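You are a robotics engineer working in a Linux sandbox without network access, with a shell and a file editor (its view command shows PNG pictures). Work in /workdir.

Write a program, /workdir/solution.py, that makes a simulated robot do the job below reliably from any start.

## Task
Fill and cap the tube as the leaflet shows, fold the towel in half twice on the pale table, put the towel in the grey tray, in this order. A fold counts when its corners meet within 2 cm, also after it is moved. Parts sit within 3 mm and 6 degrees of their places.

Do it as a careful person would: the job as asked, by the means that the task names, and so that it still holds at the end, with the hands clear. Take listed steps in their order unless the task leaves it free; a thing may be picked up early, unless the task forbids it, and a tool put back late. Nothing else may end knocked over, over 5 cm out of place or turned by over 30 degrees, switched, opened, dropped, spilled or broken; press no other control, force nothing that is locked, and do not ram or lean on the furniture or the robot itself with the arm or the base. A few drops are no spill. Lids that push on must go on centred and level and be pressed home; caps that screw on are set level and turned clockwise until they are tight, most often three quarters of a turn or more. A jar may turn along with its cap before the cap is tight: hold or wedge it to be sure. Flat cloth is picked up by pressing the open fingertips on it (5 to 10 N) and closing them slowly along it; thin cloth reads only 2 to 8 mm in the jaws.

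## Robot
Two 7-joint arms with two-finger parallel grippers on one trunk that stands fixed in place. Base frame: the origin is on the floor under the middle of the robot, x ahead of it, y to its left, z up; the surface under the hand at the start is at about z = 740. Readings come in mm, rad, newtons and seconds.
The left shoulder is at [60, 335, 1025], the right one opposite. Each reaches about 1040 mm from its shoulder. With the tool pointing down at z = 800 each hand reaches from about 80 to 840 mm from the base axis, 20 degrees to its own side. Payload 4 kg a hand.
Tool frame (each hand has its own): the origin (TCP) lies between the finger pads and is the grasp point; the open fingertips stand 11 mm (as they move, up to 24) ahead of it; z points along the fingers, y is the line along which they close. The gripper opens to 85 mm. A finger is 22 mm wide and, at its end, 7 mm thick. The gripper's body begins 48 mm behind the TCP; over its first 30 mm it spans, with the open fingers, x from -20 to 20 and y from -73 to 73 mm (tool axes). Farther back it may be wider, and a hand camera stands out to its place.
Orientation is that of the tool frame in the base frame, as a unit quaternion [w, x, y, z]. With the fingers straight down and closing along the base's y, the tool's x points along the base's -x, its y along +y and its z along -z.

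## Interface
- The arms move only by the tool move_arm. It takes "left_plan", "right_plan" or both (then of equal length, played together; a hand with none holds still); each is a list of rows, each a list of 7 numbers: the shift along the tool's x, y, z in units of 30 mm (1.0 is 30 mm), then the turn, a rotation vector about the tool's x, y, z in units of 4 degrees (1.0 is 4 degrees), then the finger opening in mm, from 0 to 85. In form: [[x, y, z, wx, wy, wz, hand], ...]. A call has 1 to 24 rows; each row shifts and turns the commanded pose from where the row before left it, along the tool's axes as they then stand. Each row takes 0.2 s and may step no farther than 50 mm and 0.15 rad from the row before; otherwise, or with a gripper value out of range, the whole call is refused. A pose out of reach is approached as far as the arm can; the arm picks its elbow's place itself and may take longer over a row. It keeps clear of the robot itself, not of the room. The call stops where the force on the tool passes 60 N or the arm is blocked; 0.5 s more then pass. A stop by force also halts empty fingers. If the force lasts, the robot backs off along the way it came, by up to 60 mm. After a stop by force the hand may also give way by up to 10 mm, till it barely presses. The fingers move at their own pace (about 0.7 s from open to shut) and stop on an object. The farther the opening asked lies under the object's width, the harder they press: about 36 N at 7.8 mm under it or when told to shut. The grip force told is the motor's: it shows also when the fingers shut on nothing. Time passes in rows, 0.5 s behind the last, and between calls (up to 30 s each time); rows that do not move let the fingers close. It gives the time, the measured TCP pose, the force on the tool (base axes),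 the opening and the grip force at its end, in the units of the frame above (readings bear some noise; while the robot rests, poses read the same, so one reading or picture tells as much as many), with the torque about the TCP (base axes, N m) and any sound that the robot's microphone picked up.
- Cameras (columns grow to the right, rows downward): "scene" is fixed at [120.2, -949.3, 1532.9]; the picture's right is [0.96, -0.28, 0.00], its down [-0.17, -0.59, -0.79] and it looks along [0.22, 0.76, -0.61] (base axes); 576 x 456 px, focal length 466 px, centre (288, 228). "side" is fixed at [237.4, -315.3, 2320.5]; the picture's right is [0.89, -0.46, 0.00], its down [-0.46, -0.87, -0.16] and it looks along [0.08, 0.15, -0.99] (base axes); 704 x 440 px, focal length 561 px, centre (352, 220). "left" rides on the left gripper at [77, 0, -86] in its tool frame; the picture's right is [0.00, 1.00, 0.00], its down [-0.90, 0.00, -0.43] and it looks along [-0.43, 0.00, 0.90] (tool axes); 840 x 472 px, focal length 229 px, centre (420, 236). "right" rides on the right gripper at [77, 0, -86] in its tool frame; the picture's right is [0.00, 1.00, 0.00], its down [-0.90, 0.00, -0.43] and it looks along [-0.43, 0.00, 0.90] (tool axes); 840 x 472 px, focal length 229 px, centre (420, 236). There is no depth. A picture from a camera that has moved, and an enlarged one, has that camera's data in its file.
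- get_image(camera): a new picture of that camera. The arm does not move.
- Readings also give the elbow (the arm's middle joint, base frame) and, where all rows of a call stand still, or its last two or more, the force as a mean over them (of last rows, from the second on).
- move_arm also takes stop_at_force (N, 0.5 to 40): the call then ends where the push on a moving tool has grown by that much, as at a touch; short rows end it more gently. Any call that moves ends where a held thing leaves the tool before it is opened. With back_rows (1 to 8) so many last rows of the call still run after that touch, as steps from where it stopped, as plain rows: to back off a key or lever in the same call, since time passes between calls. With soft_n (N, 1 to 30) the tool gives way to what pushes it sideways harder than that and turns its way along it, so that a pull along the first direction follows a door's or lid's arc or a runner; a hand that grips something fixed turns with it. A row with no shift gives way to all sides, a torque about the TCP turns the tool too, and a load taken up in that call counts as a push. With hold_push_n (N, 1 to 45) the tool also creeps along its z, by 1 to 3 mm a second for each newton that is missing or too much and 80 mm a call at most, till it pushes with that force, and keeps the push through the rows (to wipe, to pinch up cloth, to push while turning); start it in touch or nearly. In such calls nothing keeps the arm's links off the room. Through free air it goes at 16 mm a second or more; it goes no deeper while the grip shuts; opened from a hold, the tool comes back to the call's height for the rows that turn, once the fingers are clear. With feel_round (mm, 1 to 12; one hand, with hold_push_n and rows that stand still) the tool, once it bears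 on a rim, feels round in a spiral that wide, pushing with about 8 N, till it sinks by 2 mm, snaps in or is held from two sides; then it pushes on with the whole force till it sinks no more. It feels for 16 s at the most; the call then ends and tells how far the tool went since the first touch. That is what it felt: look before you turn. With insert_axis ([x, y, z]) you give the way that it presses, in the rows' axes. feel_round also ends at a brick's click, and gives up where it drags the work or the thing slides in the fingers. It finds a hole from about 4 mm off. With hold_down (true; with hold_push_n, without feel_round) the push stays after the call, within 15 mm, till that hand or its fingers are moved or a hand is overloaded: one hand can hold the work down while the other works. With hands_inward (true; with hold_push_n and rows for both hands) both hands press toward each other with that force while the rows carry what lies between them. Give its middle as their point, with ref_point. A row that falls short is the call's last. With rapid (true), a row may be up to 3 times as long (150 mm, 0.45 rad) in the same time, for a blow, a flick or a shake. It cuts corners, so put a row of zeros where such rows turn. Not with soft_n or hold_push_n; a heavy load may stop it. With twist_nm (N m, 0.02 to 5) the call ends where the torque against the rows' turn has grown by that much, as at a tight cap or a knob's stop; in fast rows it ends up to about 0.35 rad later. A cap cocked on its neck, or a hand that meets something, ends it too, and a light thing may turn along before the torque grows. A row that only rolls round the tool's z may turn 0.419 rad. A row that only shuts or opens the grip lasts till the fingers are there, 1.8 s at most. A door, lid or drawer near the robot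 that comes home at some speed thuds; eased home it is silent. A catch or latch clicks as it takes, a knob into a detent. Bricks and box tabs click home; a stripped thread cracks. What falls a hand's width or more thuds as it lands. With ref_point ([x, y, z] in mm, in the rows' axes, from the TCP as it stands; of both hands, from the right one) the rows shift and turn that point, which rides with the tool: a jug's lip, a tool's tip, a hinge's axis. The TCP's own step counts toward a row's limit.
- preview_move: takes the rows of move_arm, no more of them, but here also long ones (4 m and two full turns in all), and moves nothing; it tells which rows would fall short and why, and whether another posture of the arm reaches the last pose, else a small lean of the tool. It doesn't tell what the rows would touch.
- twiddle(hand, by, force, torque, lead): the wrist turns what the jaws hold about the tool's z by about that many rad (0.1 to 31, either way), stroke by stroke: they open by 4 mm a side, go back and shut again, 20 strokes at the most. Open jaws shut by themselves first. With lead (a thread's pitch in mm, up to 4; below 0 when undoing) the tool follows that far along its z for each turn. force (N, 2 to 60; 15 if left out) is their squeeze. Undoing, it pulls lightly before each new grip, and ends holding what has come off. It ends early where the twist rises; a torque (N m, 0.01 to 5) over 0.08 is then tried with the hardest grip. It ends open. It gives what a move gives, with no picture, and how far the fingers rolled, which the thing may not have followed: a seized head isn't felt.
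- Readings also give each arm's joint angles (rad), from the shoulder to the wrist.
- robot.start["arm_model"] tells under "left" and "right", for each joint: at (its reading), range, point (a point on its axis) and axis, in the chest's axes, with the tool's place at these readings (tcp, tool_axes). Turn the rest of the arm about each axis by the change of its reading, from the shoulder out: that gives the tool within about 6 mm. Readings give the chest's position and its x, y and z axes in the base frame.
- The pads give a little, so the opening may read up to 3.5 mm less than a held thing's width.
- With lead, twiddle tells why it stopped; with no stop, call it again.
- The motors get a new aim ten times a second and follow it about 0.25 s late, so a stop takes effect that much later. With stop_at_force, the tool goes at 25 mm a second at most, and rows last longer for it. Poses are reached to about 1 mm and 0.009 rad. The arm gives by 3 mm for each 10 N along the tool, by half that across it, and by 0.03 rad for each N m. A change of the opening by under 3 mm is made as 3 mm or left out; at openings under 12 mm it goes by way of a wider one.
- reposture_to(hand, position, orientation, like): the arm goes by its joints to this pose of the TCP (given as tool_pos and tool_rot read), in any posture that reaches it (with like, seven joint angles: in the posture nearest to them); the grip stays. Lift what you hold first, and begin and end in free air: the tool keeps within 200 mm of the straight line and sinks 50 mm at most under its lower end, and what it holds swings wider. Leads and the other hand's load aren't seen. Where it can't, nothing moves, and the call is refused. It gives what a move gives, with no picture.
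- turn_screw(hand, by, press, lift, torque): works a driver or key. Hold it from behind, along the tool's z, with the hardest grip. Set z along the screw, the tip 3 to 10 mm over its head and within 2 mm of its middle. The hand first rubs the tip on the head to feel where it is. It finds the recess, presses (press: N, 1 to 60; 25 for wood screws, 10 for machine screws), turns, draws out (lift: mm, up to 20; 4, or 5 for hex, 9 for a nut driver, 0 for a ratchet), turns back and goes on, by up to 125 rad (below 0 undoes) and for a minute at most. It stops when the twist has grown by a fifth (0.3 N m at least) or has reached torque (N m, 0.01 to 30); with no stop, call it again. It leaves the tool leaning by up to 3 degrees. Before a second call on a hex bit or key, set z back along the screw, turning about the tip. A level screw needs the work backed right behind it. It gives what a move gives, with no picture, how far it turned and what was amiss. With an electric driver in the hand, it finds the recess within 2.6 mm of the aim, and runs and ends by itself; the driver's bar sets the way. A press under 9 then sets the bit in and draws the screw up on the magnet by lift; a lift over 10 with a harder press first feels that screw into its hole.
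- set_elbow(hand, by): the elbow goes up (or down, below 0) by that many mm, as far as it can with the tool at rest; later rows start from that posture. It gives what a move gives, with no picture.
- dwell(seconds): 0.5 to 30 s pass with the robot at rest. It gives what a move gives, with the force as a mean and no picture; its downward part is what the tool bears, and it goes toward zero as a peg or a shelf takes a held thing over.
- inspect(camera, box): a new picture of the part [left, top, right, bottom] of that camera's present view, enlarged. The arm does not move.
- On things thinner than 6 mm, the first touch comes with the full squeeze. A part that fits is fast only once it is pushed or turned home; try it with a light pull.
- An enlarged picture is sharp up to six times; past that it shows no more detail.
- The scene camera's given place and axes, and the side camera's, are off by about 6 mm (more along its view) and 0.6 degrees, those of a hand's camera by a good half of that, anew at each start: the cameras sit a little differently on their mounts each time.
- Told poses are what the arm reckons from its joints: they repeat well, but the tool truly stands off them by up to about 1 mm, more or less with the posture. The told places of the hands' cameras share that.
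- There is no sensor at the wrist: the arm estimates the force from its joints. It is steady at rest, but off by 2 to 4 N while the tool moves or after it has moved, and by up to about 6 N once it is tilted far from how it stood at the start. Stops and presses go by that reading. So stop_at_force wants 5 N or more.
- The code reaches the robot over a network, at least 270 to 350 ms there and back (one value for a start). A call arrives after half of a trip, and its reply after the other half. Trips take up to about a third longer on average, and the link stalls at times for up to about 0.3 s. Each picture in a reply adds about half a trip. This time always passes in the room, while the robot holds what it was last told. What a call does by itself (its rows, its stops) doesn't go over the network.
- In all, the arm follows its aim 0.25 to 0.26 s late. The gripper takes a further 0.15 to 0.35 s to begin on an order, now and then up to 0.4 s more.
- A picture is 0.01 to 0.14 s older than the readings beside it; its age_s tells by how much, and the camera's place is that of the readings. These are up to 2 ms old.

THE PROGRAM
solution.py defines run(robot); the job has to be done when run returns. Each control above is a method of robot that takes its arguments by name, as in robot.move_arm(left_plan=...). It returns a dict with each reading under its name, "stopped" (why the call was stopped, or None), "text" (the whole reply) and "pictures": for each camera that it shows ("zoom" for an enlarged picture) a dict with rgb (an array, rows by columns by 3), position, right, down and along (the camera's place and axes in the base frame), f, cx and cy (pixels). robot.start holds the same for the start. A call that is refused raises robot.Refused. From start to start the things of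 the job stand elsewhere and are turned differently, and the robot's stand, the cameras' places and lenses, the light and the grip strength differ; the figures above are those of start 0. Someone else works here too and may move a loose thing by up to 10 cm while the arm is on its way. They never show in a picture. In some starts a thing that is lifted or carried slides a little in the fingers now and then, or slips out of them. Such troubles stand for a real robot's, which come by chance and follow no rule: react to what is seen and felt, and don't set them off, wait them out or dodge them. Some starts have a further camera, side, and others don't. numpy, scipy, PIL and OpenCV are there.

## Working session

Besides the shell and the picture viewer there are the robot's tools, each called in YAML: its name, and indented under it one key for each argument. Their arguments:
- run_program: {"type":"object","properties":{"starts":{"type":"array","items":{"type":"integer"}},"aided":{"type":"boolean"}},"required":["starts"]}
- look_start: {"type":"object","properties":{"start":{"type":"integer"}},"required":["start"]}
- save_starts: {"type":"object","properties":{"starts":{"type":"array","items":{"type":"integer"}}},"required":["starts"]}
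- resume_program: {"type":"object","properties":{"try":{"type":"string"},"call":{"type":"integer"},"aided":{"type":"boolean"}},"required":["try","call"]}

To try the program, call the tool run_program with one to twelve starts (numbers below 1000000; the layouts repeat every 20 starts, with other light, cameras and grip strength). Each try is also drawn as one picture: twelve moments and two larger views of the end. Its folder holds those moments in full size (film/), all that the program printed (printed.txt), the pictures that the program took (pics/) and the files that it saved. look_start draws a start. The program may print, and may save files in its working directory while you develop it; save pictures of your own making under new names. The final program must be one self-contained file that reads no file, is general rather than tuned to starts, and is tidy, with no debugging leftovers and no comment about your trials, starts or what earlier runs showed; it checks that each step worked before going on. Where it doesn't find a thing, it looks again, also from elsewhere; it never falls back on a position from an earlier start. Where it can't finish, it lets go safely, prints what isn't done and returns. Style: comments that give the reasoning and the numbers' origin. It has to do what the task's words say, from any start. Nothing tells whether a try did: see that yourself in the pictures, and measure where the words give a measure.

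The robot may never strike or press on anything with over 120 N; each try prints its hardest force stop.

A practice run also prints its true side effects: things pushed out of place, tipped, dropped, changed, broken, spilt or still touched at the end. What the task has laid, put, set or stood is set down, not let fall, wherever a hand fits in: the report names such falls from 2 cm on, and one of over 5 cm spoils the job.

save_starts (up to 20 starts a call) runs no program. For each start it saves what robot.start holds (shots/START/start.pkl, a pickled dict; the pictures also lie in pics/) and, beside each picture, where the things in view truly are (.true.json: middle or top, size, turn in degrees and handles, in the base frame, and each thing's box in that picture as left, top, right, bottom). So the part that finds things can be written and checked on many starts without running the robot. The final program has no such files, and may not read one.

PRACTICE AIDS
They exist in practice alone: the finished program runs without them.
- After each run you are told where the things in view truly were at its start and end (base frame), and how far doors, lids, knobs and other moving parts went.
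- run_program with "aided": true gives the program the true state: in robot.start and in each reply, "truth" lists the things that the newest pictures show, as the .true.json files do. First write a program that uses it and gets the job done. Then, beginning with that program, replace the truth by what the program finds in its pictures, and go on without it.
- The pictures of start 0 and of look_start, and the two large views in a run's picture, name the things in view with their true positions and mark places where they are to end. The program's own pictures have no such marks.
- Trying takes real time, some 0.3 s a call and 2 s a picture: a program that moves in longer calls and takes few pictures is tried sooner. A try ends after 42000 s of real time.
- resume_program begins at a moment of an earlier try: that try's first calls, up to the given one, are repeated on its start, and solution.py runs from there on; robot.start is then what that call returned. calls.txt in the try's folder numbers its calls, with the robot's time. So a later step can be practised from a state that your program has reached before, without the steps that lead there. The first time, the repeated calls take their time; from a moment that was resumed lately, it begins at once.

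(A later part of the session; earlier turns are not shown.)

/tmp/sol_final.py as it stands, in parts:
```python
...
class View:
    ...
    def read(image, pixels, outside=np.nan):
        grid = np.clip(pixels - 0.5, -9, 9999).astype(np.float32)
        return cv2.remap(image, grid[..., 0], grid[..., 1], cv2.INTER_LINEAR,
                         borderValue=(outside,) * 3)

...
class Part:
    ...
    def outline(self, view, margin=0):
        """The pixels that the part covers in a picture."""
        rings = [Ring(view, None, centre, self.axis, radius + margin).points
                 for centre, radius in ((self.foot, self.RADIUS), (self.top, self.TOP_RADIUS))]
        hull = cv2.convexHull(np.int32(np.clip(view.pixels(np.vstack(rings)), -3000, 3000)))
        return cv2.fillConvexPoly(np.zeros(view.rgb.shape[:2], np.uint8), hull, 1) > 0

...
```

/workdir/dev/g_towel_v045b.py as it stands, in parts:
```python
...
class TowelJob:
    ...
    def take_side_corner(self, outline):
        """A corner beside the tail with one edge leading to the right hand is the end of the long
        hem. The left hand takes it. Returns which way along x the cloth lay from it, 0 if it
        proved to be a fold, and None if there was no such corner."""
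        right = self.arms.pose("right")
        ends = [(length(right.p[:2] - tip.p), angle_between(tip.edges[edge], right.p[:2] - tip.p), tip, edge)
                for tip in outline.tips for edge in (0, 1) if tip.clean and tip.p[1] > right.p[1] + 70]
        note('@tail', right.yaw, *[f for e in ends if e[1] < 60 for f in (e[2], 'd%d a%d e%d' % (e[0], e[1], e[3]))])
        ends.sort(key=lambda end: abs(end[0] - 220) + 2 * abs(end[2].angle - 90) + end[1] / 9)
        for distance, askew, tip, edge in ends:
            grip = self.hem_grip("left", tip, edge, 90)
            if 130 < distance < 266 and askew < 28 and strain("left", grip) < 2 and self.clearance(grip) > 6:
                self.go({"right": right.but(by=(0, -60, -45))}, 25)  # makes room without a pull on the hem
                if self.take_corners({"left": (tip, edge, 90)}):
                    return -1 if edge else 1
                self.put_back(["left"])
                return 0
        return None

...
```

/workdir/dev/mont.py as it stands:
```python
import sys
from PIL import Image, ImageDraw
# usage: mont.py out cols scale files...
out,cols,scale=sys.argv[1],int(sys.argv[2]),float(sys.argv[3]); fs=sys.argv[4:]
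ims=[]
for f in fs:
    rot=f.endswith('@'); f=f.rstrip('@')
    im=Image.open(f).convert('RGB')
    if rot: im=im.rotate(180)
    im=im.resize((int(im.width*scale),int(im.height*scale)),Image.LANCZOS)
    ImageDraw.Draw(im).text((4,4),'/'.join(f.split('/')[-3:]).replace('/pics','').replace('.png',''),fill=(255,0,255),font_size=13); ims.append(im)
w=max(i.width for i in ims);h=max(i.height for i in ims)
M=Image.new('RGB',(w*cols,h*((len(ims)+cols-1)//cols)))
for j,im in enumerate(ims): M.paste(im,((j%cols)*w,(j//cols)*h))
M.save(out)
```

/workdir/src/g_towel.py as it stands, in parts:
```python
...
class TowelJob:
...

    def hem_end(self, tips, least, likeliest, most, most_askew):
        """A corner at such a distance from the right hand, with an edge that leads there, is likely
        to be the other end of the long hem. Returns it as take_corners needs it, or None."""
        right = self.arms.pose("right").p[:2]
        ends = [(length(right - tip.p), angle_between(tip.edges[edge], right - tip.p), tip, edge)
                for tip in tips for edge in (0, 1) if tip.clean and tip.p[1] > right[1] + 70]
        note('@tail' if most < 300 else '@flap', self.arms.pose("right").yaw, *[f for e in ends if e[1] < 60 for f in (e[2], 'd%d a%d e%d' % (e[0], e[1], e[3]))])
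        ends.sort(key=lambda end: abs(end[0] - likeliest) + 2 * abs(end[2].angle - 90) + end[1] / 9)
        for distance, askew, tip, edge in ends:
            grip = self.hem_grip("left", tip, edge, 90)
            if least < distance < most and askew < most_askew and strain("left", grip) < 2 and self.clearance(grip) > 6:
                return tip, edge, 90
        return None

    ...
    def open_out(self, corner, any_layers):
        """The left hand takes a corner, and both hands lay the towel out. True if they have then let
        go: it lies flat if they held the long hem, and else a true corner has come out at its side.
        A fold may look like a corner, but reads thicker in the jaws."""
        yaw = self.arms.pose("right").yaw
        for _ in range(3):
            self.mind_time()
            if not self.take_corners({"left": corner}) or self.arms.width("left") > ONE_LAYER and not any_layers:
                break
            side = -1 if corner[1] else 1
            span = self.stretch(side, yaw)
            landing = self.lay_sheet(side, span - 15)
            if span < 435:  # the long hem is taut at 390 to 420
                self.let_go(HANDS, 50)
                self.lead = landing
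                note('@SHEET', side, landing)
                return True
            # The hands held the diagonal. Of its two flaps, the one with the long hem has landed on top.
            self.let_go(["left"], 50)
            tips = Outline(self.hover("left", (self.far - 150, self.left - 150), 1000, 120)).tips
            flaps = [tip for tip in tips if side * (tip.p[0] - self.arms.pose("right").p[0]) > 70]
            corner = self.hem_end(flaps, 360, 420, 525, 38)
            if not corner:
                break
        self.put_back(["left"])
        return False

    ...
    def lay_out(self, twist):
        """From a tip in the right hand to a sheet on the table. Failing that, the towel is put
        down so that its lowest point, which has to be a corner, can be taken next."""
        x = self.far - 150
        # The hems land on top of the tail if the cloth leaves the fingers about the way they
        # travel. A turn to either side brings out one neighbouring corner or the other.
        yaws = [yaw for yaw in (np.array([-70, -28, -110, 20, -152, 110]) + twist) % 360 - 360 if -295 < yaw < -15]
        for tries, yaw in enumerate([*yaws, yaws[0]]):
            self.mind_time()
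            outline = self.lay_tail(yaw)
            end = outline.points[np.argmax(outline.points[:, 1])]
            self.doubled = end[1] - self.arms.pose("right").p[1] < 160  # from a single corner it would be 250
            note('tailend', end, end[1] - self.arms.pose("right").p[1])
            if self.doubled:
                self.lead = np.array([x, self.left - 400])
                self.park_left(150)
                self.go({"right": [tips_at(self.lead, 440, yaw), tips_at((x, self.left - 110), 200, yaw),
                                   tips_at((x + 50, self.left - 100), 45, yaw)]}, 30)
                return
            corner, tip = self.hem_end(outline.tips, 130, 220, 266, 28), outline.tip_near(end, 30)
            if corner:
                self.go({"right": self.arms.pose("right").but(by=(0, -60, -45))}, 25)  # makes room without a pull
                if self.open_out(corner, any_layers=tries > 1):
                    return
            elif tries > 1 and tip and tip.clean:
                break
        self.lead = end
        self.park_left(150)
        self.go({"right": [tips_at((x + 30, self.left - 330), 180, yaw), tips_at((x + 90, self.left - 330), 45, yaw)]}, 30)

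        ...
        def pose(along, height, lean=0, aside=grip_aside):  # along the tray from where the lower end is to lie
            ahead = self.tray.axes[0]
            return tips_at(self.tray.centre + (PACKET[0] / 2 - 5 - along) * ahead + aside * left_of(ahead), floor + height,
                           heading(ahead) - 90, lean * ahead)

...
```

```bash
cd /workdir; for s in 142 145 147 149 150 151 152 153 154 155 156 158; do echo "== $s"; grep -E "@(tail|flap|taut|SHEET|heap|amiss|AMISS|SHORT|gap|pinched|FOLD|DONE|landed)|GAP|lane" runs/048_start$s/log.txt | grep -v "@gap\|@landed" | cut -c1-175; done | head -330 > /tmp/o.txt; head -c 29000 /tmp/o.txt
```

```text
== 142
#25 t54 lane 551.5 34.1 [ 645. -110.] [ 1.  -0.3]
#27 t56 @heap False None <291,-222 a62 r8/173> <508,-273 a51 r94/109> <442,-54 a123 r8/77> <349,-54 a135 r59/67> | 302,-143,0 372,-91,1 358,-55,26 507,-269,15
#33 t75 @pinched right | 302,-143,0 372,-91,1 358,-55,26 500,-263,27 | r 491,-256,-2 w3.1/30
#40 t96 @tail -250.0 <495,-204 a96 r95/77 C> d212 a0 e1 <315,-205 a91 r154/130 C> d207 a3 e0 | 313,-203,0 426,-194,0 393,-317,59 399,-388,282
#46 t109 @pinched left | 329,-198,0 426,-194,0 402,-341,42 398,-448,238 | l 335,-212,0 w4.4/30
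#49 t117 @taut 378.2 [0.2, 3.1, 0.0] | 400,7,337 395,2,95 336,-443,130 405,-381,367
#55 t133 @SHEET 1 [546.5 -13.9] | 256,1,0 531,-4,0 424,-333,49 257,-430,4
#63 t150 @heap False [546.5 -13.9] <248,-379 a40 r87/145> <320,-416 a78 r8/83> <474,-389 a103 r153/8> <531,-4 a91 r284/315 C> <255,0 a90 r427/285 C> | 256,1,0 531,-4,0 424,-33
#74 t182 @pinched left right | 258,-13,-1 526,-15,-1 445,-372,63 245,-408,49 | l 274,-13,1 w4.4/30 r 515,-16,2 w4.0/29
#89 t214 @FOLD1 | 312,33,15 302,-233,12 303,-248,0 306,26,0
#111 t267 @pinched left right | 310,13,12 308,-235,34 308,-234,9 306,9,0 | l 326,-235,9 w5.7/29 r 506,-237,1 w13.7/29
#121 t282 @FOLD2 | 312,14,6 304,5,10 305,-11,18 309,9,0 MAX 26
#130 t300 @AMISS the corners lie 26 mm apart | 312,14,6 304,5,10 305,-11,18 309,9,0
#134 t306 @heap True [306.9  12.8] <292,-129 a81 r248/111 C> <532,-130 a92 r149/238 C> <534,10 a89 r243/150 C> <301,4 a91 r109/8> | 312,14,6 304,5,10 305,-11,18 309,9,0
#139 t318 @pinched right | 318,15,10 311,7,12 322,-3,18 315,11,0 | r 360,-13,11 w4.0/29
#145 t332 @tail -115.4 | 418,-179,8 467,-225,8 383,-385,214 379,-474,25
#152 t351 @tail -72.9 | 435,-167,5 374,-208,0 382,-397,213 404,-467,22
#159 t370 @tail -155.2 <299,-208 a96 r155/125 C> d212 a20 e0 | 414,-179,4 450,-203,1 395,-378,210 318,-464,30
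== 145
#24 t51 lane 555 72.3 [ 753. -110.] [1. 0.]
#27 t55 @heap False None <307,-93 a73 r64/82 C> <493,-188 a58 r150/119> <447,59 a137 r84/67> <371,42 a119 r76/93> | 333,-16,0 412,19,1 398,51,29 492,-188,11
#33 t73 @pinched right | 333,-16,0 412,19,0 398,52,28 484,-176,29 | r 480,-169,-3 w3.1/39
#40 t93 @tail -250.0 <480,-141 a91 r118/113 C> d229 a22 e1 <359,-151 a101 r104/119 C> d212 a17 e0 | 363,-152,7 418,-152,16 494,-398,57 403,-352,286
#47 t113 @pinched left | 389,-153,5 440,-162,5 480,-437,6 403,-412,241 | l 466,-165,5 w5.6/38
#58 t139 @tail -207.7 <521,-165 a91 r146/261 C> d222 a8 e1 <388,-114 a89 r190/144 C> d244 a23 e0 | 389,-112,0 410,-127,1 487,-320,54 401,-354,285
#64 t153 @pinched left | 408,-114,0 429,-129,0 525,-440,14 401,-413,240 | l 500,-169,2 w11.5/37
#75 t180 @tail -290.2 <490,-168 a88 r72/215 C> d206 a18 e1 <407,-124 a100 r95/57 C> d231 a9 e1 <319,-125 a89 r91/90 C> d246 a17 e0 | 492,-168,3 410,-125,9 443,-404,44 407,-349
#81 t194 @pinched left | 478,-167,4 409,-123,9 465,-400,15 407,-410,240 | l 476,-183,0 w3.9/38
#84 t203 @taut 385.1 [1.4, 3.9, -0.4] | 403,44,341 374,13,98 527,-378,143 399,-355,372
#90 t216 @SHEET -1 [304.   24.3] | 587,46,9 318,23,8 469,-286,0 613,-398,26
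#96 t228 @heap False [304.   24.3] <550,-367 a94 r87/84 C> <615,-320 a46 r138/73> <584,41 a96 r278/367 C> <319,22 a89 r341/286 C> | 587,46,9 318,23,8 469,-286,0 613,-398,26
#106 t258 @pinched left right | 587,31,4 322,10,7 469,-286,0 620,-385,16 | l 332,12,1 w2.8/33 r 570,30,1 w4.5/38
#115 t273 @pinched left | 585,32,35 326,21,5 466,-287,0 618,-375,11 | l 344,21,0 w4.5/38
#130 t303 @FOLD1 | 317,-208,8 317,64,9 314,54,0 319,-221,2
#150 t349 @pinched left right | 320,-203,30 314,41,9 312,32,0 322,-204,1 | l 339,-203,1 w7.3/22 r 525,-195,1 w10.1/33
#160 t364 @FOLD2 | 315,46,12 313,41,4 312,33,0 315,31,25 MAX 15
== 147
#24 t52 lane 555 92.3 [ 704. -110.] [ 1. -0.]
#27 t56 @heap False None <380,-174 a144 r8/37> <411,-227 a84 r72/73 C> <619,-215 a66 r255/98> <477,-6 a118 r116/67> <394,-81 a120 r8/117> <385,-135 a166 r59/8> | 382,-133,0 43
#32 t69 @pinched right | 382,-133,0 436,-62,0 434,-35,15 619,-212,9 | r 605,-203,-3 w4.4/23
#39 t90 @tail -250.2 <411,-48 a103 r82/148 C> d289 a37 e1 <336,-80 a93 r68/83 C> d266 a4 e0 | 496,-211,2 339,-82,4 482,-312,58 401,-320,267
#46 t110 @tail -207.7 <513,-174 a99 r99/57 C> d192 a21 e1 <386,-51 a83 r97/111 C> d284 a26 e0 <386,-51 a83 r97/111 C> d284 a57 e1 | 518,-178,2 354,-143,4 488,-262,64 392,-327,
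#53 t132 @pinched left | 504,-175,4 354,-144,5 549,-351,38 392,-386,221 | l 498,-181,1 w2.8/23
#56 t144 @taut 440.7 [0.6, 1.6, 1.5] | 405,56,341 387,26,68 396,-419,120 398,-405,352
#64 t161 @flap -117.7 <300,24 a93 r382/292 C> d480 a31 e0 | 577,45,4 301,21,0 368,-417,4 552,-393,78
#69 t172 @pinched left | 556,47,5 315,20,0 368,-417,4 552,-393,78 | l 316,8,-1 w4.4/23
#72 t186 @taut 489.3 [1.9, 0.9, 0.3] | 407,-93,160 406,64,338 321,-335,163 408,-425,352
#80 t205 @flap -290.0 <484,-100 a90 r265/135 C> d366 a6 e1 | 487,-101,4 260,24,8 341,-317,0 328,-418,78
#86 t222 @pinched left | 472,-99,26 270,27,15 341,-317,0 328,-418,78 | l 468,-105,6 w4.8/23
#89 t234 @taut 437.8 [0.2, 2.3, 1.4] | 404,55,358 396,56,97 393,-396,112 400,-397,352
#97 t251 @flap -117.7 <317,51 a89 r426/288 C> d492 a27 e0 | 595,48,4 317,49,1 356,-393,4 555,-386,79
#107 t276 @tail -289.7 <437,-76 a86 r88/68 C> d261 a16 e0 | 309,-134,1 438,-78,0 396,-387,34 408,-330,271
#113 t290 @pinched left | 309,-134,0 449,-87,-2 408,-371,18 408,-390,225 | l 446,-96,0 w4.4/23
#116 t303 @taut 491.7 [-0.5, 2.0, 0.4] | 390,-88,149 405,63,333 398,-301,167 407,-432,353
#124 t320 @flap -290.1 <418,-292 a91 r59/190 C> d168 a26 e1 <475,-118 a90 r166/168 C> d348 a6 e1 | 478,-119,1 332,7,0 453,-327,1 326,-425,79
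#133 t343 @tail -159.5 <364,-23 a85 r83/112 C> d317 a20 e0 | 417,-201,0 366,-27,2 506,-273,41 403,-339,270
#141 t359 @heap False [368.3 -26.4] <467,-347 a103 r8/146> <491,-351 a98 r84/8> <560,-200 a63 r78/62> <366,-27 a84 r82/113 C> | 417,-201,0 366,-27,2 505,-268,0 563,-196,0
#146 t372 @pinched right | 417,-201,0 366,-23,8 505,-268,0 563,-196,0 | r 380,-47,-1 w4.8/23
== 149
#24 t55 lane 555 78.1 [ 658. -110.] [ 1.  -0.1]
#27 t59 @heap False None <373,-134 a56 r8/93> <564,-191 a69 r68/103> <503,38 a113 r65/84> <444,31 a152 r8/82> <407,13 a105 r69/8> <377,-50 a158 r91/8> | 376,-45,0 455,-1,0 454
#33 t79 @pinched right | 376,-45,0 455,-1,0 455,26,14 570,-194,7 | r 557,-177,-3 w4.8/27
#40 t100 @tail -249.9 <517,-184 a88 r183/136 C> d201 a8 e1 <389,-71 a95 r109/186 C> d279 a51 e0 <389,-71 a95 r109/186 C> d279 a44 e1 | 518,-183,3 342,-132,2 500,-368,66 396,-3
#47 t119 @pinched left | 507,-160,2 336,-151,1 490,-445,16 397,-393,224 | l 498,-173,1 w4.3/27
#50 t129 @taut 414.5 [-0.6, 3.6, 0.0] | 404,50,338 383,16,102 534,-355,158 386,-391,353
#56 t144 @SHEET -1 [304.   30.1] | 594,42,2 322,14,7 482,-320,0 629,-398,21
#62 t155 @heap False [304.   30.1] <391,-350 a144 r102/93> <580,-396 a73 r85/66 C> <625,-306 a35 r392/63> <591,40 a91 r284/386 C> <321,13 a90 r365/281 C> | 594,42,2 322,14,7 4
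#70 t176 @pinched left right | 592,24,11 326,2,-1 481,-320,0 626,-375,4 | l 338,2,1 w4.3/27 r 579,24,0 w4.3/27
#85 t208 @FOLD1 | 320,-196,5 323,73,8 320,65,0 323,-212,0
#108 t264 @pinched left right | 320,-195,21 325,55,8 322,48,0 333,-196,17 | l 339,-196,6 w4.8/28 r 520,-192,4 w7.6/15
#118 t280 @FOLD2 | 321,40,15 323,50,5 321,42,0 329,27,20 MAX 24
#127 t299 @AMISS the corners lie 23 mm apart | 321,40,15 323,50,5 321,42,0 329,27,20
#131 t307 @heap True [322.6  50.3] <323,-100 a81 r249/165 C> <555,-78 a90 r149/237 C> <546,58 a88 r244/144 C> <317,50 a90 r163/225 C> | 321,40,15 323,50,5 321,42,0 329,27,20
#136 t319 @pinched right | 331,36,23 327,49,6 325,41,0 350,19,24 | r 370,30,10 w3.2/27
#142 t334 @tail -113.5 <343,-127 a91 r118/74 C> d233 a0 e0 | 341,-124,0 405,-196,0 333,-364,41 378,-357,237
#148 t349 @pinched left | 354,-125,1 404,-197,0 323,-354,33 385,-420,183 | l 360,-142,0 w4.3/27
#151 t359 @taut 387.4 [-0.2, 3.5, -1.2] | 404,55,337 394,51,96 328,-392,117 399,-319,338
#157 t374 @SHEET 1 [580.   30.1] | 290,51,0 563,33,0 484,-376,50 277,-285,9
== 150
#25 t52 lane 555 19.5 [ 696. -110.] [1.  0.3]
#27 t54 @heap False None <299,-143 a85 r74/78 C> <519,-209 a64 r150/111> <457,23 a86 r8/92> <411,4 a225 r8/8> <379,14 a77 r59/61> <348,-9 a109 r67/8> <322,-82 a180 r70/8> | 31
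#32 t66 @pinched right | 319,-77,0 394,-23,0 405,2,0 521,-210,12 | r 508,-196,-2 w4.4/30
#39 t86 @tail -249.8 <517,-293 a99 r183/101 C> d161 a11 e1 | 507,-288,0 351,-139,7 480,-438,53 400,-395,270
#46 t106 @tail -207.8 <551,-225 a89 r198/508 C> d233 a11 e1 <390,-143 a102 r84/205 C> d266 a45 e0 <390,-143 a102 r84/205 C> d266 a56 e1 | 550,-225,0 335,-202,5 469,-342,61 389
#52 t120 @pinched left | 537,-223,0 337,-201,9 473,-375,36 389,-461,224 | l 534,-228,2 w4.0/30
#55 t130 @taut 416.5 [-1.1, 3.0, -0.5] | 405,-10,338 408,-15,98 522,-428,148 397,-457,354
#61 t144 @SHEET -1 [304.  -28.5] | 593,-12,0 318,-33,5 482,-382,0 631,-456,0
#67 t155 @heap False [304.  -28.5] <432,-421 a163 r8/70> <490,-435 a188 r8/62> <594,-453 a64 r77/75> <625,-356 a80 r385/8> <593,-10 a89 r277/537 C> <320,-34 a91 r339/283 C> | 
#75 t175 @pinched left right | 589,-24,0 325,-49,0 481,-382,0 641,-436,0 | l 334,-49,0 w4.4/30 r 579,-24,2 w4.0/30
#90 t205 @FOLD1 | 336,-265,10 327,3,12 323,-3,0 339,-275,1
#109 t249 @pinched left right | 338,-259,30 327,-16,11 323,-22,0 341,-260,1 | l 358,-259,2 w6.8/22 r 542,-246,2 w12.4/27
#119 t264 @FOLD2 | 325,-15,14 326,-19,5 324,-25,0 330,-26,25 MAX 12
#133 t296 @pinched right | 327,-23,29 331,-22,18 337,-26,5 335,-33,55 | r 356,-66,6 w17.6/29
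#150 t336 @DONE 14.2 | 299,-427,16 291,-428,9 291,-435,4 295,-441,24
== 151
#26 t51 lane 551.1 48.6 [ 606. -110.] [ 1. -0.]
#28 t53 @heap False None <344,-270 a81 r63/8> <559,-293 a63 r249/110> <451,-79 a119 r61/93> <360,-118 a110 r66/8> <344,-183 a181 r8/8> <331,-238 a122 r8/8> | 340,-178,0 409,-1
#33 t65 @pinched right | 340,-178,0 409,-121,1 403,-95,14 561,-291,11 | r 540,-276,-1 w4.8/25
#40 t84 @tail -250.4 <484,-154 a104 r161/391 C> d241 a9 e1 <326,-95 a87 r581/87 C> d294 a19 e0 | 469,-168,0 355,-139,0 448,-342,57 390,-354,256
#48 t112 @pinched left | 467,-172,-1 360,-141,1 421,-357,38 390,-414,211 | l 468,-166,3 w6.4/23
#59 t138 @tail -208.2 <496,-150 a91 r175/312 C> d249 a14 e1 <324,-131 a87 r159/108 C> d262 a14 e0 | 497,-147,0 365,-165,0 438,-309,61 378,-368,257
#65 t152 @pinched left | 483,-148,0 382,-172,0 449,-333,39 378,-428,213 | l 480,-165,1 w4.0/36
#68 t162 @taut 419.9 [0.5, 2.1, 0.2] | 401,24,336 379,-9,101 441,-288,157 391,-436,339
#74 t178 @SHEET -1 [270.1   0.6] | 559,21,0 285,-2,6 408,-290,0 606,-413,17
#80 t189 @heap False [270.1   0.6] <333,-354 a113 r289/378> <552,-428 a72 r8/104> <579,-422 a53 r78/8> <586,-296 a160 r346/8> <558,19 a92 r280/480 C> <285,-3 a89 r380/283 C> |
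#88 t211 @pinched left right | 559,7,0 290,-15,0 400,-280,0 598,-415,0 | l 299,-15,1 w4.5/36 r 544,6,1 w3.2/36
#97 t225 @pinched right | 547,21,13 290,-14,33 399,-275,0 601,-394,0 | r 532,20,1 w4.5/22
#112 t256 @FOLD1 | 321,-235,6 325,36,14 324,32,0 319,-245,0
#131 t298 @pinched left right | 320,-228,28 325,16,13 323,12,0 322,-229,0 | l 337,-230,2 w6.7/26 r 521,-229,2 w7.7/29
#141 t314 @FOLD2 | 322,16,14 323,16,5 323,11,0 325,4,25 MAX 12
#155 t346 @pinched right | 321,6,29 324,9,19 332,7,3 330,-1,38 | r 348,-39,5 w16.0/36
== 152
#30 t62 lane 555 27.8 [ 633. -110.] [ 1.  -0.1]
#32 t65 @heap False None <216,-165 a64 r8/106> <413,-272 a53 r161/112> <410,-51 a119 r67/81> <311,-14 a130 r63/8> | 241,-95,0 325,-60,1 322,-26,34 414,-272,12
#37 t76 @pinched right | 241,-95,0 325,-60,1 322,-26,34 414,-270,12 | r 403,-252,-3 w3.8/34
#44 t97 @tail -250.3 <343,-183 a89 r74/140 C> d226 a17 e0 | 344,-182,0 427,-189,0 474,-443,55 398,-383,272
#50 t111 @pinched left | 349,-190,-1 417,-188,0 472,-455,22 398,-443,227 | l 351,-203,1 w4.5/33
#53 t120 @taut 382.9 [-0.1, 0.0, 1.8] | 404,-2,334 405,-7,96 468,-444,138 411,-381,356
#59 t135 @SHEET 1 [560.9 -20.2] | 273,-2,0 547,-20,0 491,-419,37 248,-378,56
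#66 t151 @heap False [560.9 -20.2] <234,-394 a37 r109/416> <311,-445 a79 r187/89 C> <494,-452 a87 r73/197 C> <546,-21 a91 r288/308 C> <275,-4 a90 r474/284 C> | 273,-2,0 547,-2
#75 t173 @pinched left right | 274,-16,-1 545,-32,0 501,-423,35 224,-411,27 | l 290,-18,0 w4.5/33 r 531,-32,2 w4.5/34
#90 t204 @FOLD1 | 308,21,14 306,-249,10 310,-262,0 305,16,0
#110 t251 @pinched left right | 305,-1,12 314,-248,36 317,-246,10 302,-8,0 | l 328,-247,8 w4.9/34 r 513,-242,1 w12.9/31
#120 t266 @FOLD2 | 306,-3,6 303,-6,11 307,-21,19 304,-9,0 MAX 18
#134 t297 @pinched right | 311,-6,24 304,-11,24 315,-18,56 312,-13,4 | r 327,-57,6 w16.8/32
#151 t339 @DONE 12.8 | 283,-455,9 281,-458,14 282,-468,21 278,-463,4
== 153
#25 t59 lane 555 130 [ 762. -110.] [1.  0.1]
#28 t63 @heap False None <374,-139 a88 r67/116 C> <585,-160 a57 r101/102> <473,62 a94 r59/89 C> <435,30 a222 r8/58> <413,31 a91 r8/8> <383,7 a96 r68/8> <369,-60 a166 r89/8> | 
#34 t82 @pinched right | 365,-53,0 430,7,0 430,34,2 577,-156,28 | r 566,-148,-3 w3.2/22
#41 t102 @tail -250.0 <465,-95 a94 r122/125 C> d212 a9 e1 <365,-65 a86 r110/122 C> d236 a27 e0 <365,-65 a86 r110/122 C> d236 a59 e1 | 365,-64,0 404,-132,1 463,-340,61 401,-286
#49 t130 @pinched left | 376,-69,0 411,-134,1 435,-359,19 401,-346,238 | l 452,-101,1 w4.8/21
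#52 t143 @taut 455.9 [-0.9, 4.9, -1.1] | 418,40,280 378,87,209 491,-327,140 393,-376,368
#60 t159 @flap -159.9 <449,86 a94 r237/172 C> d458 a26 e0 | 515,20,5 449,87,3 498,-341,0 548,-363,94
#66 t171 @pinched left | 504,21,5 463,81,7 498,-341,0 548,-363,94 | l 460,70,2 w4.8/21
#69 t185 @taut 488.5 [-0.6, 3.6, -1.1] | 437,-64,164 406,101,343 305,-293,182 410,-387,368
#77 t202 @flap -290.1 <500,-92 a95 r266/193 C> d347 a5 e1 | 502,-91,2 256,27,3 328,-284,0 329,-381,93
#86 t226 @tail -207.9 <505,-68 a99 r94/60 C> d250 a10 e1 | 416,-138,0 507,-67,0 315,-293,68 396,-292,283
#92 t242 @pinched left | 418,-138,5 495,-69,0 319,-353,24 396,-352,238 | l 490,-75,0 w4.8/22
#95 t256 @taut 489.8 [-1.4, 1.4, -2.6] | 411,-34,139 406,99,337 426,-299,145 398,-411,368
#103 t273 @flap -118.2 <399,-39 a92 r147/270 C> d389 a7 e0 | 398,-40,0 616,91,6 398,-297,0 554,-404,93
#108 t284 @pinched left | 411,-34,0 609,89,0 398,-297,0 554,-404,93 | l 418,-43,0 w4.8/21
#111 t294 @taut 379.4 [0.4, 5.1, -0.6] | 402,100,336 399,97,95 290,-298,151 411,-280,368
#117 t309 @SHEET 1 [580.  82.] | 291,92,0 567,84,0 429,-242,0 279,-324,0
#124 t324 @heap False [580.  82.] <307,-224 a121 r8/335> <335,-318 a84 r117/104 C> <563,78 a89 r274/367 C> <295,89 a90 r336/243 C> | 291,92,0 567,84,0 429,-242,0 279,-324,0
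#133 t349 @pinched left right | 289,80,-2 566,70,0 435,-239,0 277,-323,1 | l 307,80,0 w4.8/21 r 550,70,0 w4.4/21
#148 t379 @FOLD1 | 319,122,13 332,-149,13 332,-162,0 315,114,0
== 154
#40 t78 lane 511.4 57.9 [ 595. -110.] [1.  0.2]
#42 t80 @heap False None <389,-207 a65 r64/81> <599,-257 a58 r127/108> <522,-38 a119 r8/81> <479,-48 a219 r8/8> <468,-46 a125 r8/8> <421,-57 a109 r73/59 C> <393,-137 a162 r77/
#47 t94 @pinched right | 391,-133,0 465,-79,1 459,-66,44 592,-237,1 | r 575,-231,1 w7.3/35
#54 t116 @tail -220.1 <393,-158 a84 r58/130 C> d216 a48 e0 <393,-158 a84 r58/130 C> d216 a36 e1 <353,-174 a93 r77/56 C> d198 a4 e0 <286,-270 a95 r102/66 C> d127 a15 e0 | 396,-
#60 t130 @pinched left | 381,-162,-1 367,-242,3 385,-421,20 352,-419,207 | l 372,-186,3 w5.9/23
#63 t138 @taut 354.5 [0.1, 1.2, 0.1] | 368,34,328 354,43,165 352,-384,146 368,-326,337
#69 t154 @SHEET 1 [506.4   9.9] | 268,32,9 399,-1,0 363,-378,13 251,-402,36
#76 t170 @heap False [506.4   9.9] <198,-377 a21 r64/8> <291,-368 a115 r72/65> <359,-401 a77 r82/83 C> <213,33 a79 r324/58 C> | 268,32,9 399,-1,0 363,-378,13 251,-402,36
#81 t182 @pinched right | 245,8,4 398,4,0 363,-378,13 253,-383,32 | r 246,4,5 w8.1/34
#87 t198 @tail -70.0 <387,-148 a93 r97/110 C> d224 a46 e0 <387,-148 a93 r97/110 C> d224 a46 e1 | 362,-368,251 396,-316,136 391,-211,0 416,-238,0
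#94 t217 @tail -27.7 <352,-135 a86 r404/87 C> d236 a12 e0 | 362,-368,251 322,-331,134 408,-177,0 450,-213,0
#101 t237 @pinched left | 362,-428,207 320,-392,89 385,-173,-1 447,-211,0 | l 373,-154,4 w5.6/39
#104 t248 @taut 437.3 [-1.2, 2.2, 0.8] | 365,-422,336 445,-371,237 375,13,302 357,-81,178
#112 t265 @flap -117.7 <356,-325 a100 r116/216 C> d132 a11 e1 <392,-102 a92 r140/153 C> d338 a5 e1 | 254,-412,60 383,-369,29 276,0,0 392,-102,0
#121 t289 @tail -110.0 <411,-222 a92 r71/72 C> d158 a5 e1 <312,-96 a92 r68/124 C> d281 a13 e1 | 365,-372,255 421,-436,109 312,-94,0 412,-221,0
#128 t310 @pinched left | 365,-432,210 422,-497,65 326,-105,0 395,-233,0 | l 394,-232,3 w3.1/39
#131 t320 @taut 394.1 [-0.3, 0.1, -0.2] | 358,-377,336 465,-267,278 291,6,138 362,13,334
#137 t334 @SHEET -1 [230.4   9.9] | 538,-358,46 541,-241,6 292,18,20 518,18,0
#143 t346 @heap False [230.4   9.9] <505,-447 a96 r58/588 C> <548,-436 a71 r82/58> <556,-299 a146 r192/8> <519,22 a81 r220/204 C> <282,19 a51 r8/8> | 538,-358,46 541,-241,6 29
#150 t371 @pinched right | 538,-358,46 541,-241,6 288,8,25 502,22,0 | r 304,-15,-2 w6.7/40
== 155
#25 t52 lane 555 10.9 [ 645. -110.] [1. 0.]
#27 t55 @heap False None <336,-167 a77 r67/38> <522,-239 a78 r62/101 C> <486,-3 a109 r125/77 C> <396,-7 a121 r8/110> <370,-29 a120 r76/58> <330,-127 a125 r38/31> | 343,-96,0 4
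#33 t72 @pinched right | 343,-96,0 416,-44,0 405,-19,35 507,-212,31 | r 510,-217,-3 w1.9/23
#40 t92 @tail -250.0 <445,-156 a106 r122/89 C> d266 a51 e0 <445,-156 a106 r122/89 C> d266 a54 e1 <341,-220 a88 r92/123 C> d209 a17 e0 | 338,-219,0 440,-188,2 407,-493,37 408,-
#46 t106 @pinched left | 352,-211,0 440,-189,1 403,-496,4 408,-486,243 | l 362,-224,0 w4.3/24
#49 t115 @taut 396.6 [0.8, 2.6, 0.0] | 402,-14,336 397,-17,98 381,-465,115 401,-435,371
#55 t129 @SHEET 1 [580.  -37.1] | 288,-28,0 565,-24,0 527,-463,4 261,-433,12
#62 t144 @heap False [580.  -37.1] <325,-439 a88 r226/97 C> <523,-458 a24 r8/223> <539,-423 a73 r8/117> <562,-27 a91 r281/405 C> <290,-29 a91 r322/276 C> | 288,-28,0 565,-24,0
#70 t164 @pinched left right | 290,-42,-1 564,-36,-1 548,-447,4 273,-433,6 | l 306,-42,0 w3.1/23 r 549,-37,1 w4.8/23
#79 t178 @pinched left | 299,-22,0 562,-36,30 550,-435,4 274,-426,5 | l 320,-24,0 w4.8/23
#94 t208 @FOLD1 | 307,12,11 305,-259,14 304,-275,0 306,3,2
#116 t259 @pinched left right | 303,-14,10 309,-259,36 311,-257,9 301,-22,2 | l 325,-258,6 w6.5/13 r 508,-255,1 w13.9/22
#126 t273 @FOLD2 | 302,-16,5 302,-14,11 304,-30,18 301,-24,0 MAX 16
#140 t303 @pinched right | 304,-21,16 300,-21,26 304,-34,33 318,-28,4 | r 326,-69,4 w18.8/21
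#157 t341 @DONE 12.6 | 309,-408,8 314,-406,13 310,-418,21 308,-420,4
== 156
#28 t55 lane 555 1.1 [ 672. -110.] [1.  0.1]
#30 t57 @heap False None <320,-216 a61 r8/84> <517,-278 a66 r8/108> <456,-43 a103 r61/89 C> <410,-62 a261 r8/60> <395,-57 a63 r8/8> <359,-76 a102 r8/8> | 330,-134,0 404,-87,0 
#36 t76 @pinched right | 330,-134,0 404,-87,0 406,-62,16 526,-282,7 | r 509,-266,-3 w4.8/40
#43 t97 @tail -250.2 <469,-316 a107 r160/96 C> d128 a31 e1 <408,-134 a81 r87/110 C> d294 a49 e0 <408,-134 a81 r87/110 C> d294 a32 e1 | 433,-303,0 340,-189,5 509,-449,74 399,-4
#50 t116 @tail -208.0 <511,-281 a97 r178/109 C> d180 a5 e1 <376,-150 a79 r195/117 C> d280 a29 e0 <376,-150 a79 r195/117 C> d280 a49 e1 | 491,-285,0 339,-232,1 468,-367,72 390,
#57 t135 @tail -290.0 <424,-149 a101 r90/124 C> d280 a15 e1 <337,-152 a91 r98/86 C> d286 a12 e0 | 430,-329,0 336,-149,5 470,-482,73 411,-415,273
#67 t158 @heap False [ 397.6 -149. ] <291,-372 a48 r8/119> <336,-445 a82 r8/113> <488,-416 a36 r89/57> <490,-367 a77 r64/8> <476,-316 a143 r8/63> <424,-149 a103 r85/118 C> <33
#72 t169 @pinched right | 431,-312,0 365,-153,5 460,-445,4 507,-388,6 | r 409,-169,0 w7.0/29
#78 t185 @tail -69.6 <489,-217 a86 r73/64 C> d225 a24 e1 | 369,-447,125 402,-413,206 410,-359,0 488,-216,0
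#85 t205 @pinched left | 367,-495,82 398,-472,164 409,-360,0 475,-220,2 | l 475,-232,2 w3.3/39
#88 t217 @taut 462.8 [-0.9, 5.2, -1.0] | 419,-423,222 391,-516,294 463,-158,157 405,-31,338
#96 t233 @flap -10.4 <437,-159 a92 r186/121 C> d357 a7 e0 | 475,-430,4 539,-522,44 435,-157,0 558,-92,0
#105 t255 @tail -28.4 <465,-172 a88 r155/92 C> d263 a26 e0 | 385,-489,131 390,-431,203 431,-275,0 463,-168,0
#111 t271 @pinched left | 396,-535,78 390,-492,159 431,-275,0 472,-180,1 | l 462,-193,0 w4.4/24
#114 t282 @taut 436.8 [1.7, 5.2, -0.7] | 339,-422,230 372,-450,315 409,-161,160 404,-29,337
#122 t298 @flap -118.3 <484,-196 a89 r242/180 C> d316 a15 e1 | 322,-414,8 296,-441,31 484,-193,5 276,-132,0
#131 t320 @tail -110.0 <470,-229 a73 r98/63 C> d207 a45 e0 <470,-229 a73 r98/63 C> d207 a27 e1 | 372,-405,118 406,-410,205 349,-249,0 467,-231,0
#137 t334 @pinched left | 371,-458,76 408,-470,160 349,-249,0 461,-241,-1 | l 460,-247,2 w0.0/32
#145 t347 @pinched left | 371,-458,75 408,-470,160 351,-249,0 448,-233,-2 | l 449,-247,1 w4.1/40
#148 t355 @taut 347.7 [1.2, 1.2, -1.5] | 407,-389,197 388,-392,291 422,-86,125 405,-23,338
#151 t362 @SHORT None | 400,-395,51 380,-385,145 387,-93,0 413,-31,175 | l 412,-48,175 w4.1/39 r 396,-379,192 w5.2/39
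#151 t362 @amiss a pose was out of reach | 400,-395,51 380,-385,145 387,-93,0 413,-31,175
== 158
#25 t55 lane 555 36.5 [ 635. -110.] [1.  0.2]
#27 t57 @heap False None <277,-123 a74 r8/115> <488,-211 a62 r169/101> <451,20 a106 r137/77 C> <344,26 a116 r61/68> | 306,-56,0 373,-11,0 371,20,24 490,-209,8
#32 t70 @pinched right | 306,-56,0 373,-11,0 371,20,24 490,-208,11 | r 475,-192,-3 w4.3/38
#39 t90 @tail -250.4 <470,-141 a79 r143/72 C> d259 a57 e0 <470,-141 a79 r143/72 C> d259 a22 e1 <348,-173 a102 r94/136 C> d226 a15 e0 | 348,-172,0 420,-174,13 476,-438,51 397,-
#45 t105 @pinched left | 365,-181,0 408,-181,0 462,-481,5 397,-431,227 | l 366,-191,3 w4.0/39
#48 t114 @taut 383.3 [0.5, 2.4, 1.0] | 402,2,332 390,-1,97 464,-433,135 414,-370,357
#54 t128 @SHEET 1 [553.6 -11.5] | 270,11,0 540,-16,0 481,-426,5 293,-340,5
#61 t143 @heap False [553.6 -11.5] <231,-375 a46 r107/8> <298,-456 a3 r8/89> <489,-440 a80 r97/126 C> <539,-18 a93 r285/364 C> <268,11 a91 r424/288 C> | 270,11,0 540,-16,0 481
#71 t176 @pinched left right | 269,0,-2 525,-26,-1 491,-432,24 296,-319,5 | l 285,-3,1 w4.3/38 r 522,-28,1 w3.3/38
#80 t192 @pinched right | 267,1,30 530,-3,1 510,-395,35 303,-305,5 | r 520,-4,0 w4.0/38
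#95 t223 @FOLD1 | 308,22,14 303,-244,15 312,-260,0 307,18,0
#98 t224 @AMISS the corners lie 22 mm apart | 308,22,14 303,-244,15 312,-260,0 307,18,0
#105 t240 @heap True [ 311.5 -257.2] <316,-261 a95 r240/8> <525,-266 a83 r306/108 C> <530,23 a88 r255/295 C> <303,25 a90 r300/245 C> <299,-248 a95 r8/303> | 308,22,14 303,-244
#110 t250 @pinched right | 307,21,14 328,-242,23 334,-259,0 306,16,0 | r 359,-233,5 w7.6/33
#116 t267 @tail -207.9 <493,-167 a100 r67/222 C> d242 a15 e1 <338,-187 a100 r78/119 C> d216 a7 e0 | 484,-393,30 405,-362,221 386,-169,21 384,-219,0
#123 t286 @pinched left | 491,-515,4 405,-424,174 371,-183,8 378,-224,0 | l 357,-196,4 w5.0/38
#126 t298 @taut 439.8 [0.6, 4.0, -0.7] | 369,-318,163 432,-450,303 415,-137,149 383,-13,301
#134 t314 @flap -290.3 <424,-337 a77 r63/240 C> d161 a8 e1 <476,-156 a89 r239/179 C> d332 a0 e1 | 439,-351,0 327,-440,30 477,-156,3 287,-90,0
#143 t335 @tail -165.6 <459,-153 a80 r84/204 C> d245 a7 e1 <331,-193 a110 r187/102 C> d213 a15 e0 | 484,-362,26 389,-371,216 349,-200,0 373,-227,-1
#149 t348 @pinched left | 480,-383,0 387,-425,177 361,-167,0 386,-225,-1 | l 450,-166,4 w6.3/30
#160 t373 @tail -247.8 <509,-219 a90 r133/197 C> d203 a1 e1 <391,-157 a92 r171/131 C> d237 a31 e0 | 465,-457,28 418,-380,213 394,-157,1 385,-166,0
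```

```bash
cd /workdir; python - <<'E'
p='src/g_towel.py'; s=open(p).read()
s=s.replace("def hem_end(self, tips, least, likeliest, most, most_askew):","def hem_end(self, tips, least, likeliest, most):")
s=s.replace("askew < most_askew and","askew < 28 and")
s=s.replace("self.hem_end(outline.tips, 130, 220, 266, 28)","self.hem_end(outline.tips, 130, 220, 266)")
s=s.replace("self.hem_end(flaps, 360, 420, 525, 38)","self.hem_end(flaps, 310, 380, 450)")
s=s.replace("if span < 435:  # the long hem is taut at 390 to 420","if span < 470:  # the long hem is taut at 380 to 440")
s=s.replace('''        yaw = self.arms.pose("right").yaw
        for _ in range(3):''','''        yaw = self.arms.pose("right").yaw
        for _ in range(2):''')
open(p,'w').write(s)
E
cat > /tmp/f2.py <<'E'
import glob,re,numpy as np
rows=[]
for d in sorted(glob.glob('/workdir/runs/04[348]_start*')):
    L=open(d+'/log.txt').read().split('\n')
    for i,l in enumerate(L):
        if '@FOLD2' in l:
            back=L[:i][::-1]
            dn=next(x for x in back if '@down' in x); pi=next(x for x in back if '@pinched left right' in x); f1=next(x for x in back if '@FOLD1' in x)
            li=next(x for x in back if '@lifted left right' in x)
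            C=lambda s:np.array([[float(v) for v in c.split(',')] for c in s.split('|')[1].split('MAX')[0].split()])
            H=lambda s:re.findall(r'[lr] (-?\d+),(-?\d+),(-?\d+) w([\d.]+)/(\d+)',s)
            c1,cp,cd,cf=C(f1),C(pi),C(dn),C(l)
            right=np.argsort(c1[:,1])[:2]; left=np.argsort(c1[:,1])[2:]
            i4,i3=right[np.argsort(c1[right,2])]; i1,i2=left[np.argsort(c1[left,2])]
            hp,hl,hd=H(pi),H(li),H(dn)
            rows.append((d[-12:-9]+':'+d[-3:],float(hp[0][3]),float(hl[0][3]),float(hd[0][3]),float(hp[1][3]),c1[i3,1]-c1[i4,1],cp[i3,2]-float(hp[0][2]),cp[i4,2]-float(hp[0][2]),
              cf[i4,1]-float(hd[0][1]),cf[i3,1]-float(hd[0][1]),cf[i1,1]-float(hd[0][1]),cf[i2,1]-cf[i1,1],cf[i4,1]-cf[i1,1],cd[i1,1]-cp[i1,1],float(l.split('MAX')[1])))
print('run      wpin wlift wdown wfar | r  L3z L4z | L4-T L3-T L1-T | L2-L1 L4-L1 drag MAX')
for r in sorted(rows,key=lambda r:r[3]): print('%s %5.1f %5.1f %5.1f %5.1f | %3d %3d %3d | %3d %3d %3d | %4d %4d %4d %4d'%r)
E
python /tmp/f2.py; python dev/mont.py /tmp/m1.png 2 1 $(ls runs/048_start154/07[5-7]_right.png) $(ls runs/048_start154/14[2-4]_right.png)
```

```text
run      wpin wlift wdown wfar | r  L3z L4z | L4-T L3-T L1-T | L2-L1 L4-L1 drag MAX
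048:149   4.8   4.3   4.3   7.6 |  16  15  11 |  20  33  35 |    8  -15   -6   24
048:152   4.9   4.9   4.9  12.9 |  13  28   2 |  29  44  41 |    6  -12   -1   18
048:142   5.7   5.7   5.2  13.7 |  15  25   0 |  26  42  46 |    5  -20    0   26
043:102   6.4   5.6   5.6  13.6 |  16  29   8 |  35  54  36 |   10   -1   -5   19
043:114   5.9   5.9   5.9  12.4 |  15  31   0 |  40  57  46 |    7   -6    9   17
044:127   5.9   5.9   5.9  12.7 |  11  35   0 |  38  59  33 |    5    5    3   26
048:155   6.5   6.5   6.0  13.9 |  16  30   3 |  30  46  36 |    8   -6   -2   16
044:137   6.1   6.1   6.1  11.5 |   6  33  -1 |  39  58  36 |    4    3    1   22
043:100   7.6   6.4   6.4  10.4 |  10  32   1 |  33  54  38 |    4   -5   -5   21
043:106   6.8   6.4   6.4   8.4 |  15  33   0 |  39  55  42 |    6   -3    5   18
044:125   8.0   6.8   6.4   9.2 |  12  24  -1 |  33  41  32 |    9    1  -14   10
044:131   6.9   6.4   6.4  12.7 |   9  31  -1 |  37  53  42 |    3   -5    4   16
044:134   6.4   6.4   6.4  12.8 |  11  31   0 |  41  58  38 |    5    3    6   20
048:151   6.7   6.4   6.4   7.7 |  10  26  -2 |  39  51  46 |    5   -7   -1   12
044:123   6.5   6.5   6.5  12.7 |  10  30   0 |  42  57  32 |    6   10   -1   25
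043:109   7.0   6.6   6.6  12.5 |   6  32  -1 |  33  56  42 |    0   -9    3   23
043:115   7.6   6.7   6.7   8.4 |  12  30   3 |  37  50  38 |   10   -1   -1   15
048:145   7.3   6.7   6.7  10.1 |  13  29   0 |  36  51  38 |    8   -2    1   15
043:104   6.8   6.5   6.8  11.5 |  11  32  -1 |  38  56  47 |    4   -9    5   18
043:117   6.8   6.8   6.8   8.5 |  15  31  -5 |  37  55  51 |    3  -14   11   19
043:118   7.2   6.8   6.8  13.6 |  11  32   1 |  37  52  42 |    7   -5    5   15
043:119   7.2   6.8   6.8  11.6 |  14  30   0 |  35  51  39 |    8   -4   -3   16
044:121   6.8   6.8   6.8   6.8 |  11  30  -1 |  38  57  45 |    5   -7    7   19
044:122   7.6   6.8   6.8  13.2 |  13  30   0 |  37  49  39 |    8   -2   -1   13
044:130   6.8   6.8   6.8  13.9 |  11  31   0 |  41  58  37 |    2    4    1   21
044:139   6.8   6.8   6.8  12.0 |  13  29  -1 |  37  50  37 |    5    0    0   14
048:150   6.8   6.8   6.8  12.4 |  10  28  -1 |  37  48  38 |    6   -1   -3   12
043:108   6.9   6.9   6.9  12.4 |  14  30  -3 |  39  54  46 |    6   -7    9   16
043:116   7.2   7.2   7.2  14.4 |  14  34   1 |  37  55  39 |    7   -2    9   18
043:117   7.2   7.2   7.2   8.5 |   9  35   1 |  36  54  46 |    3  -10    8   18
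```

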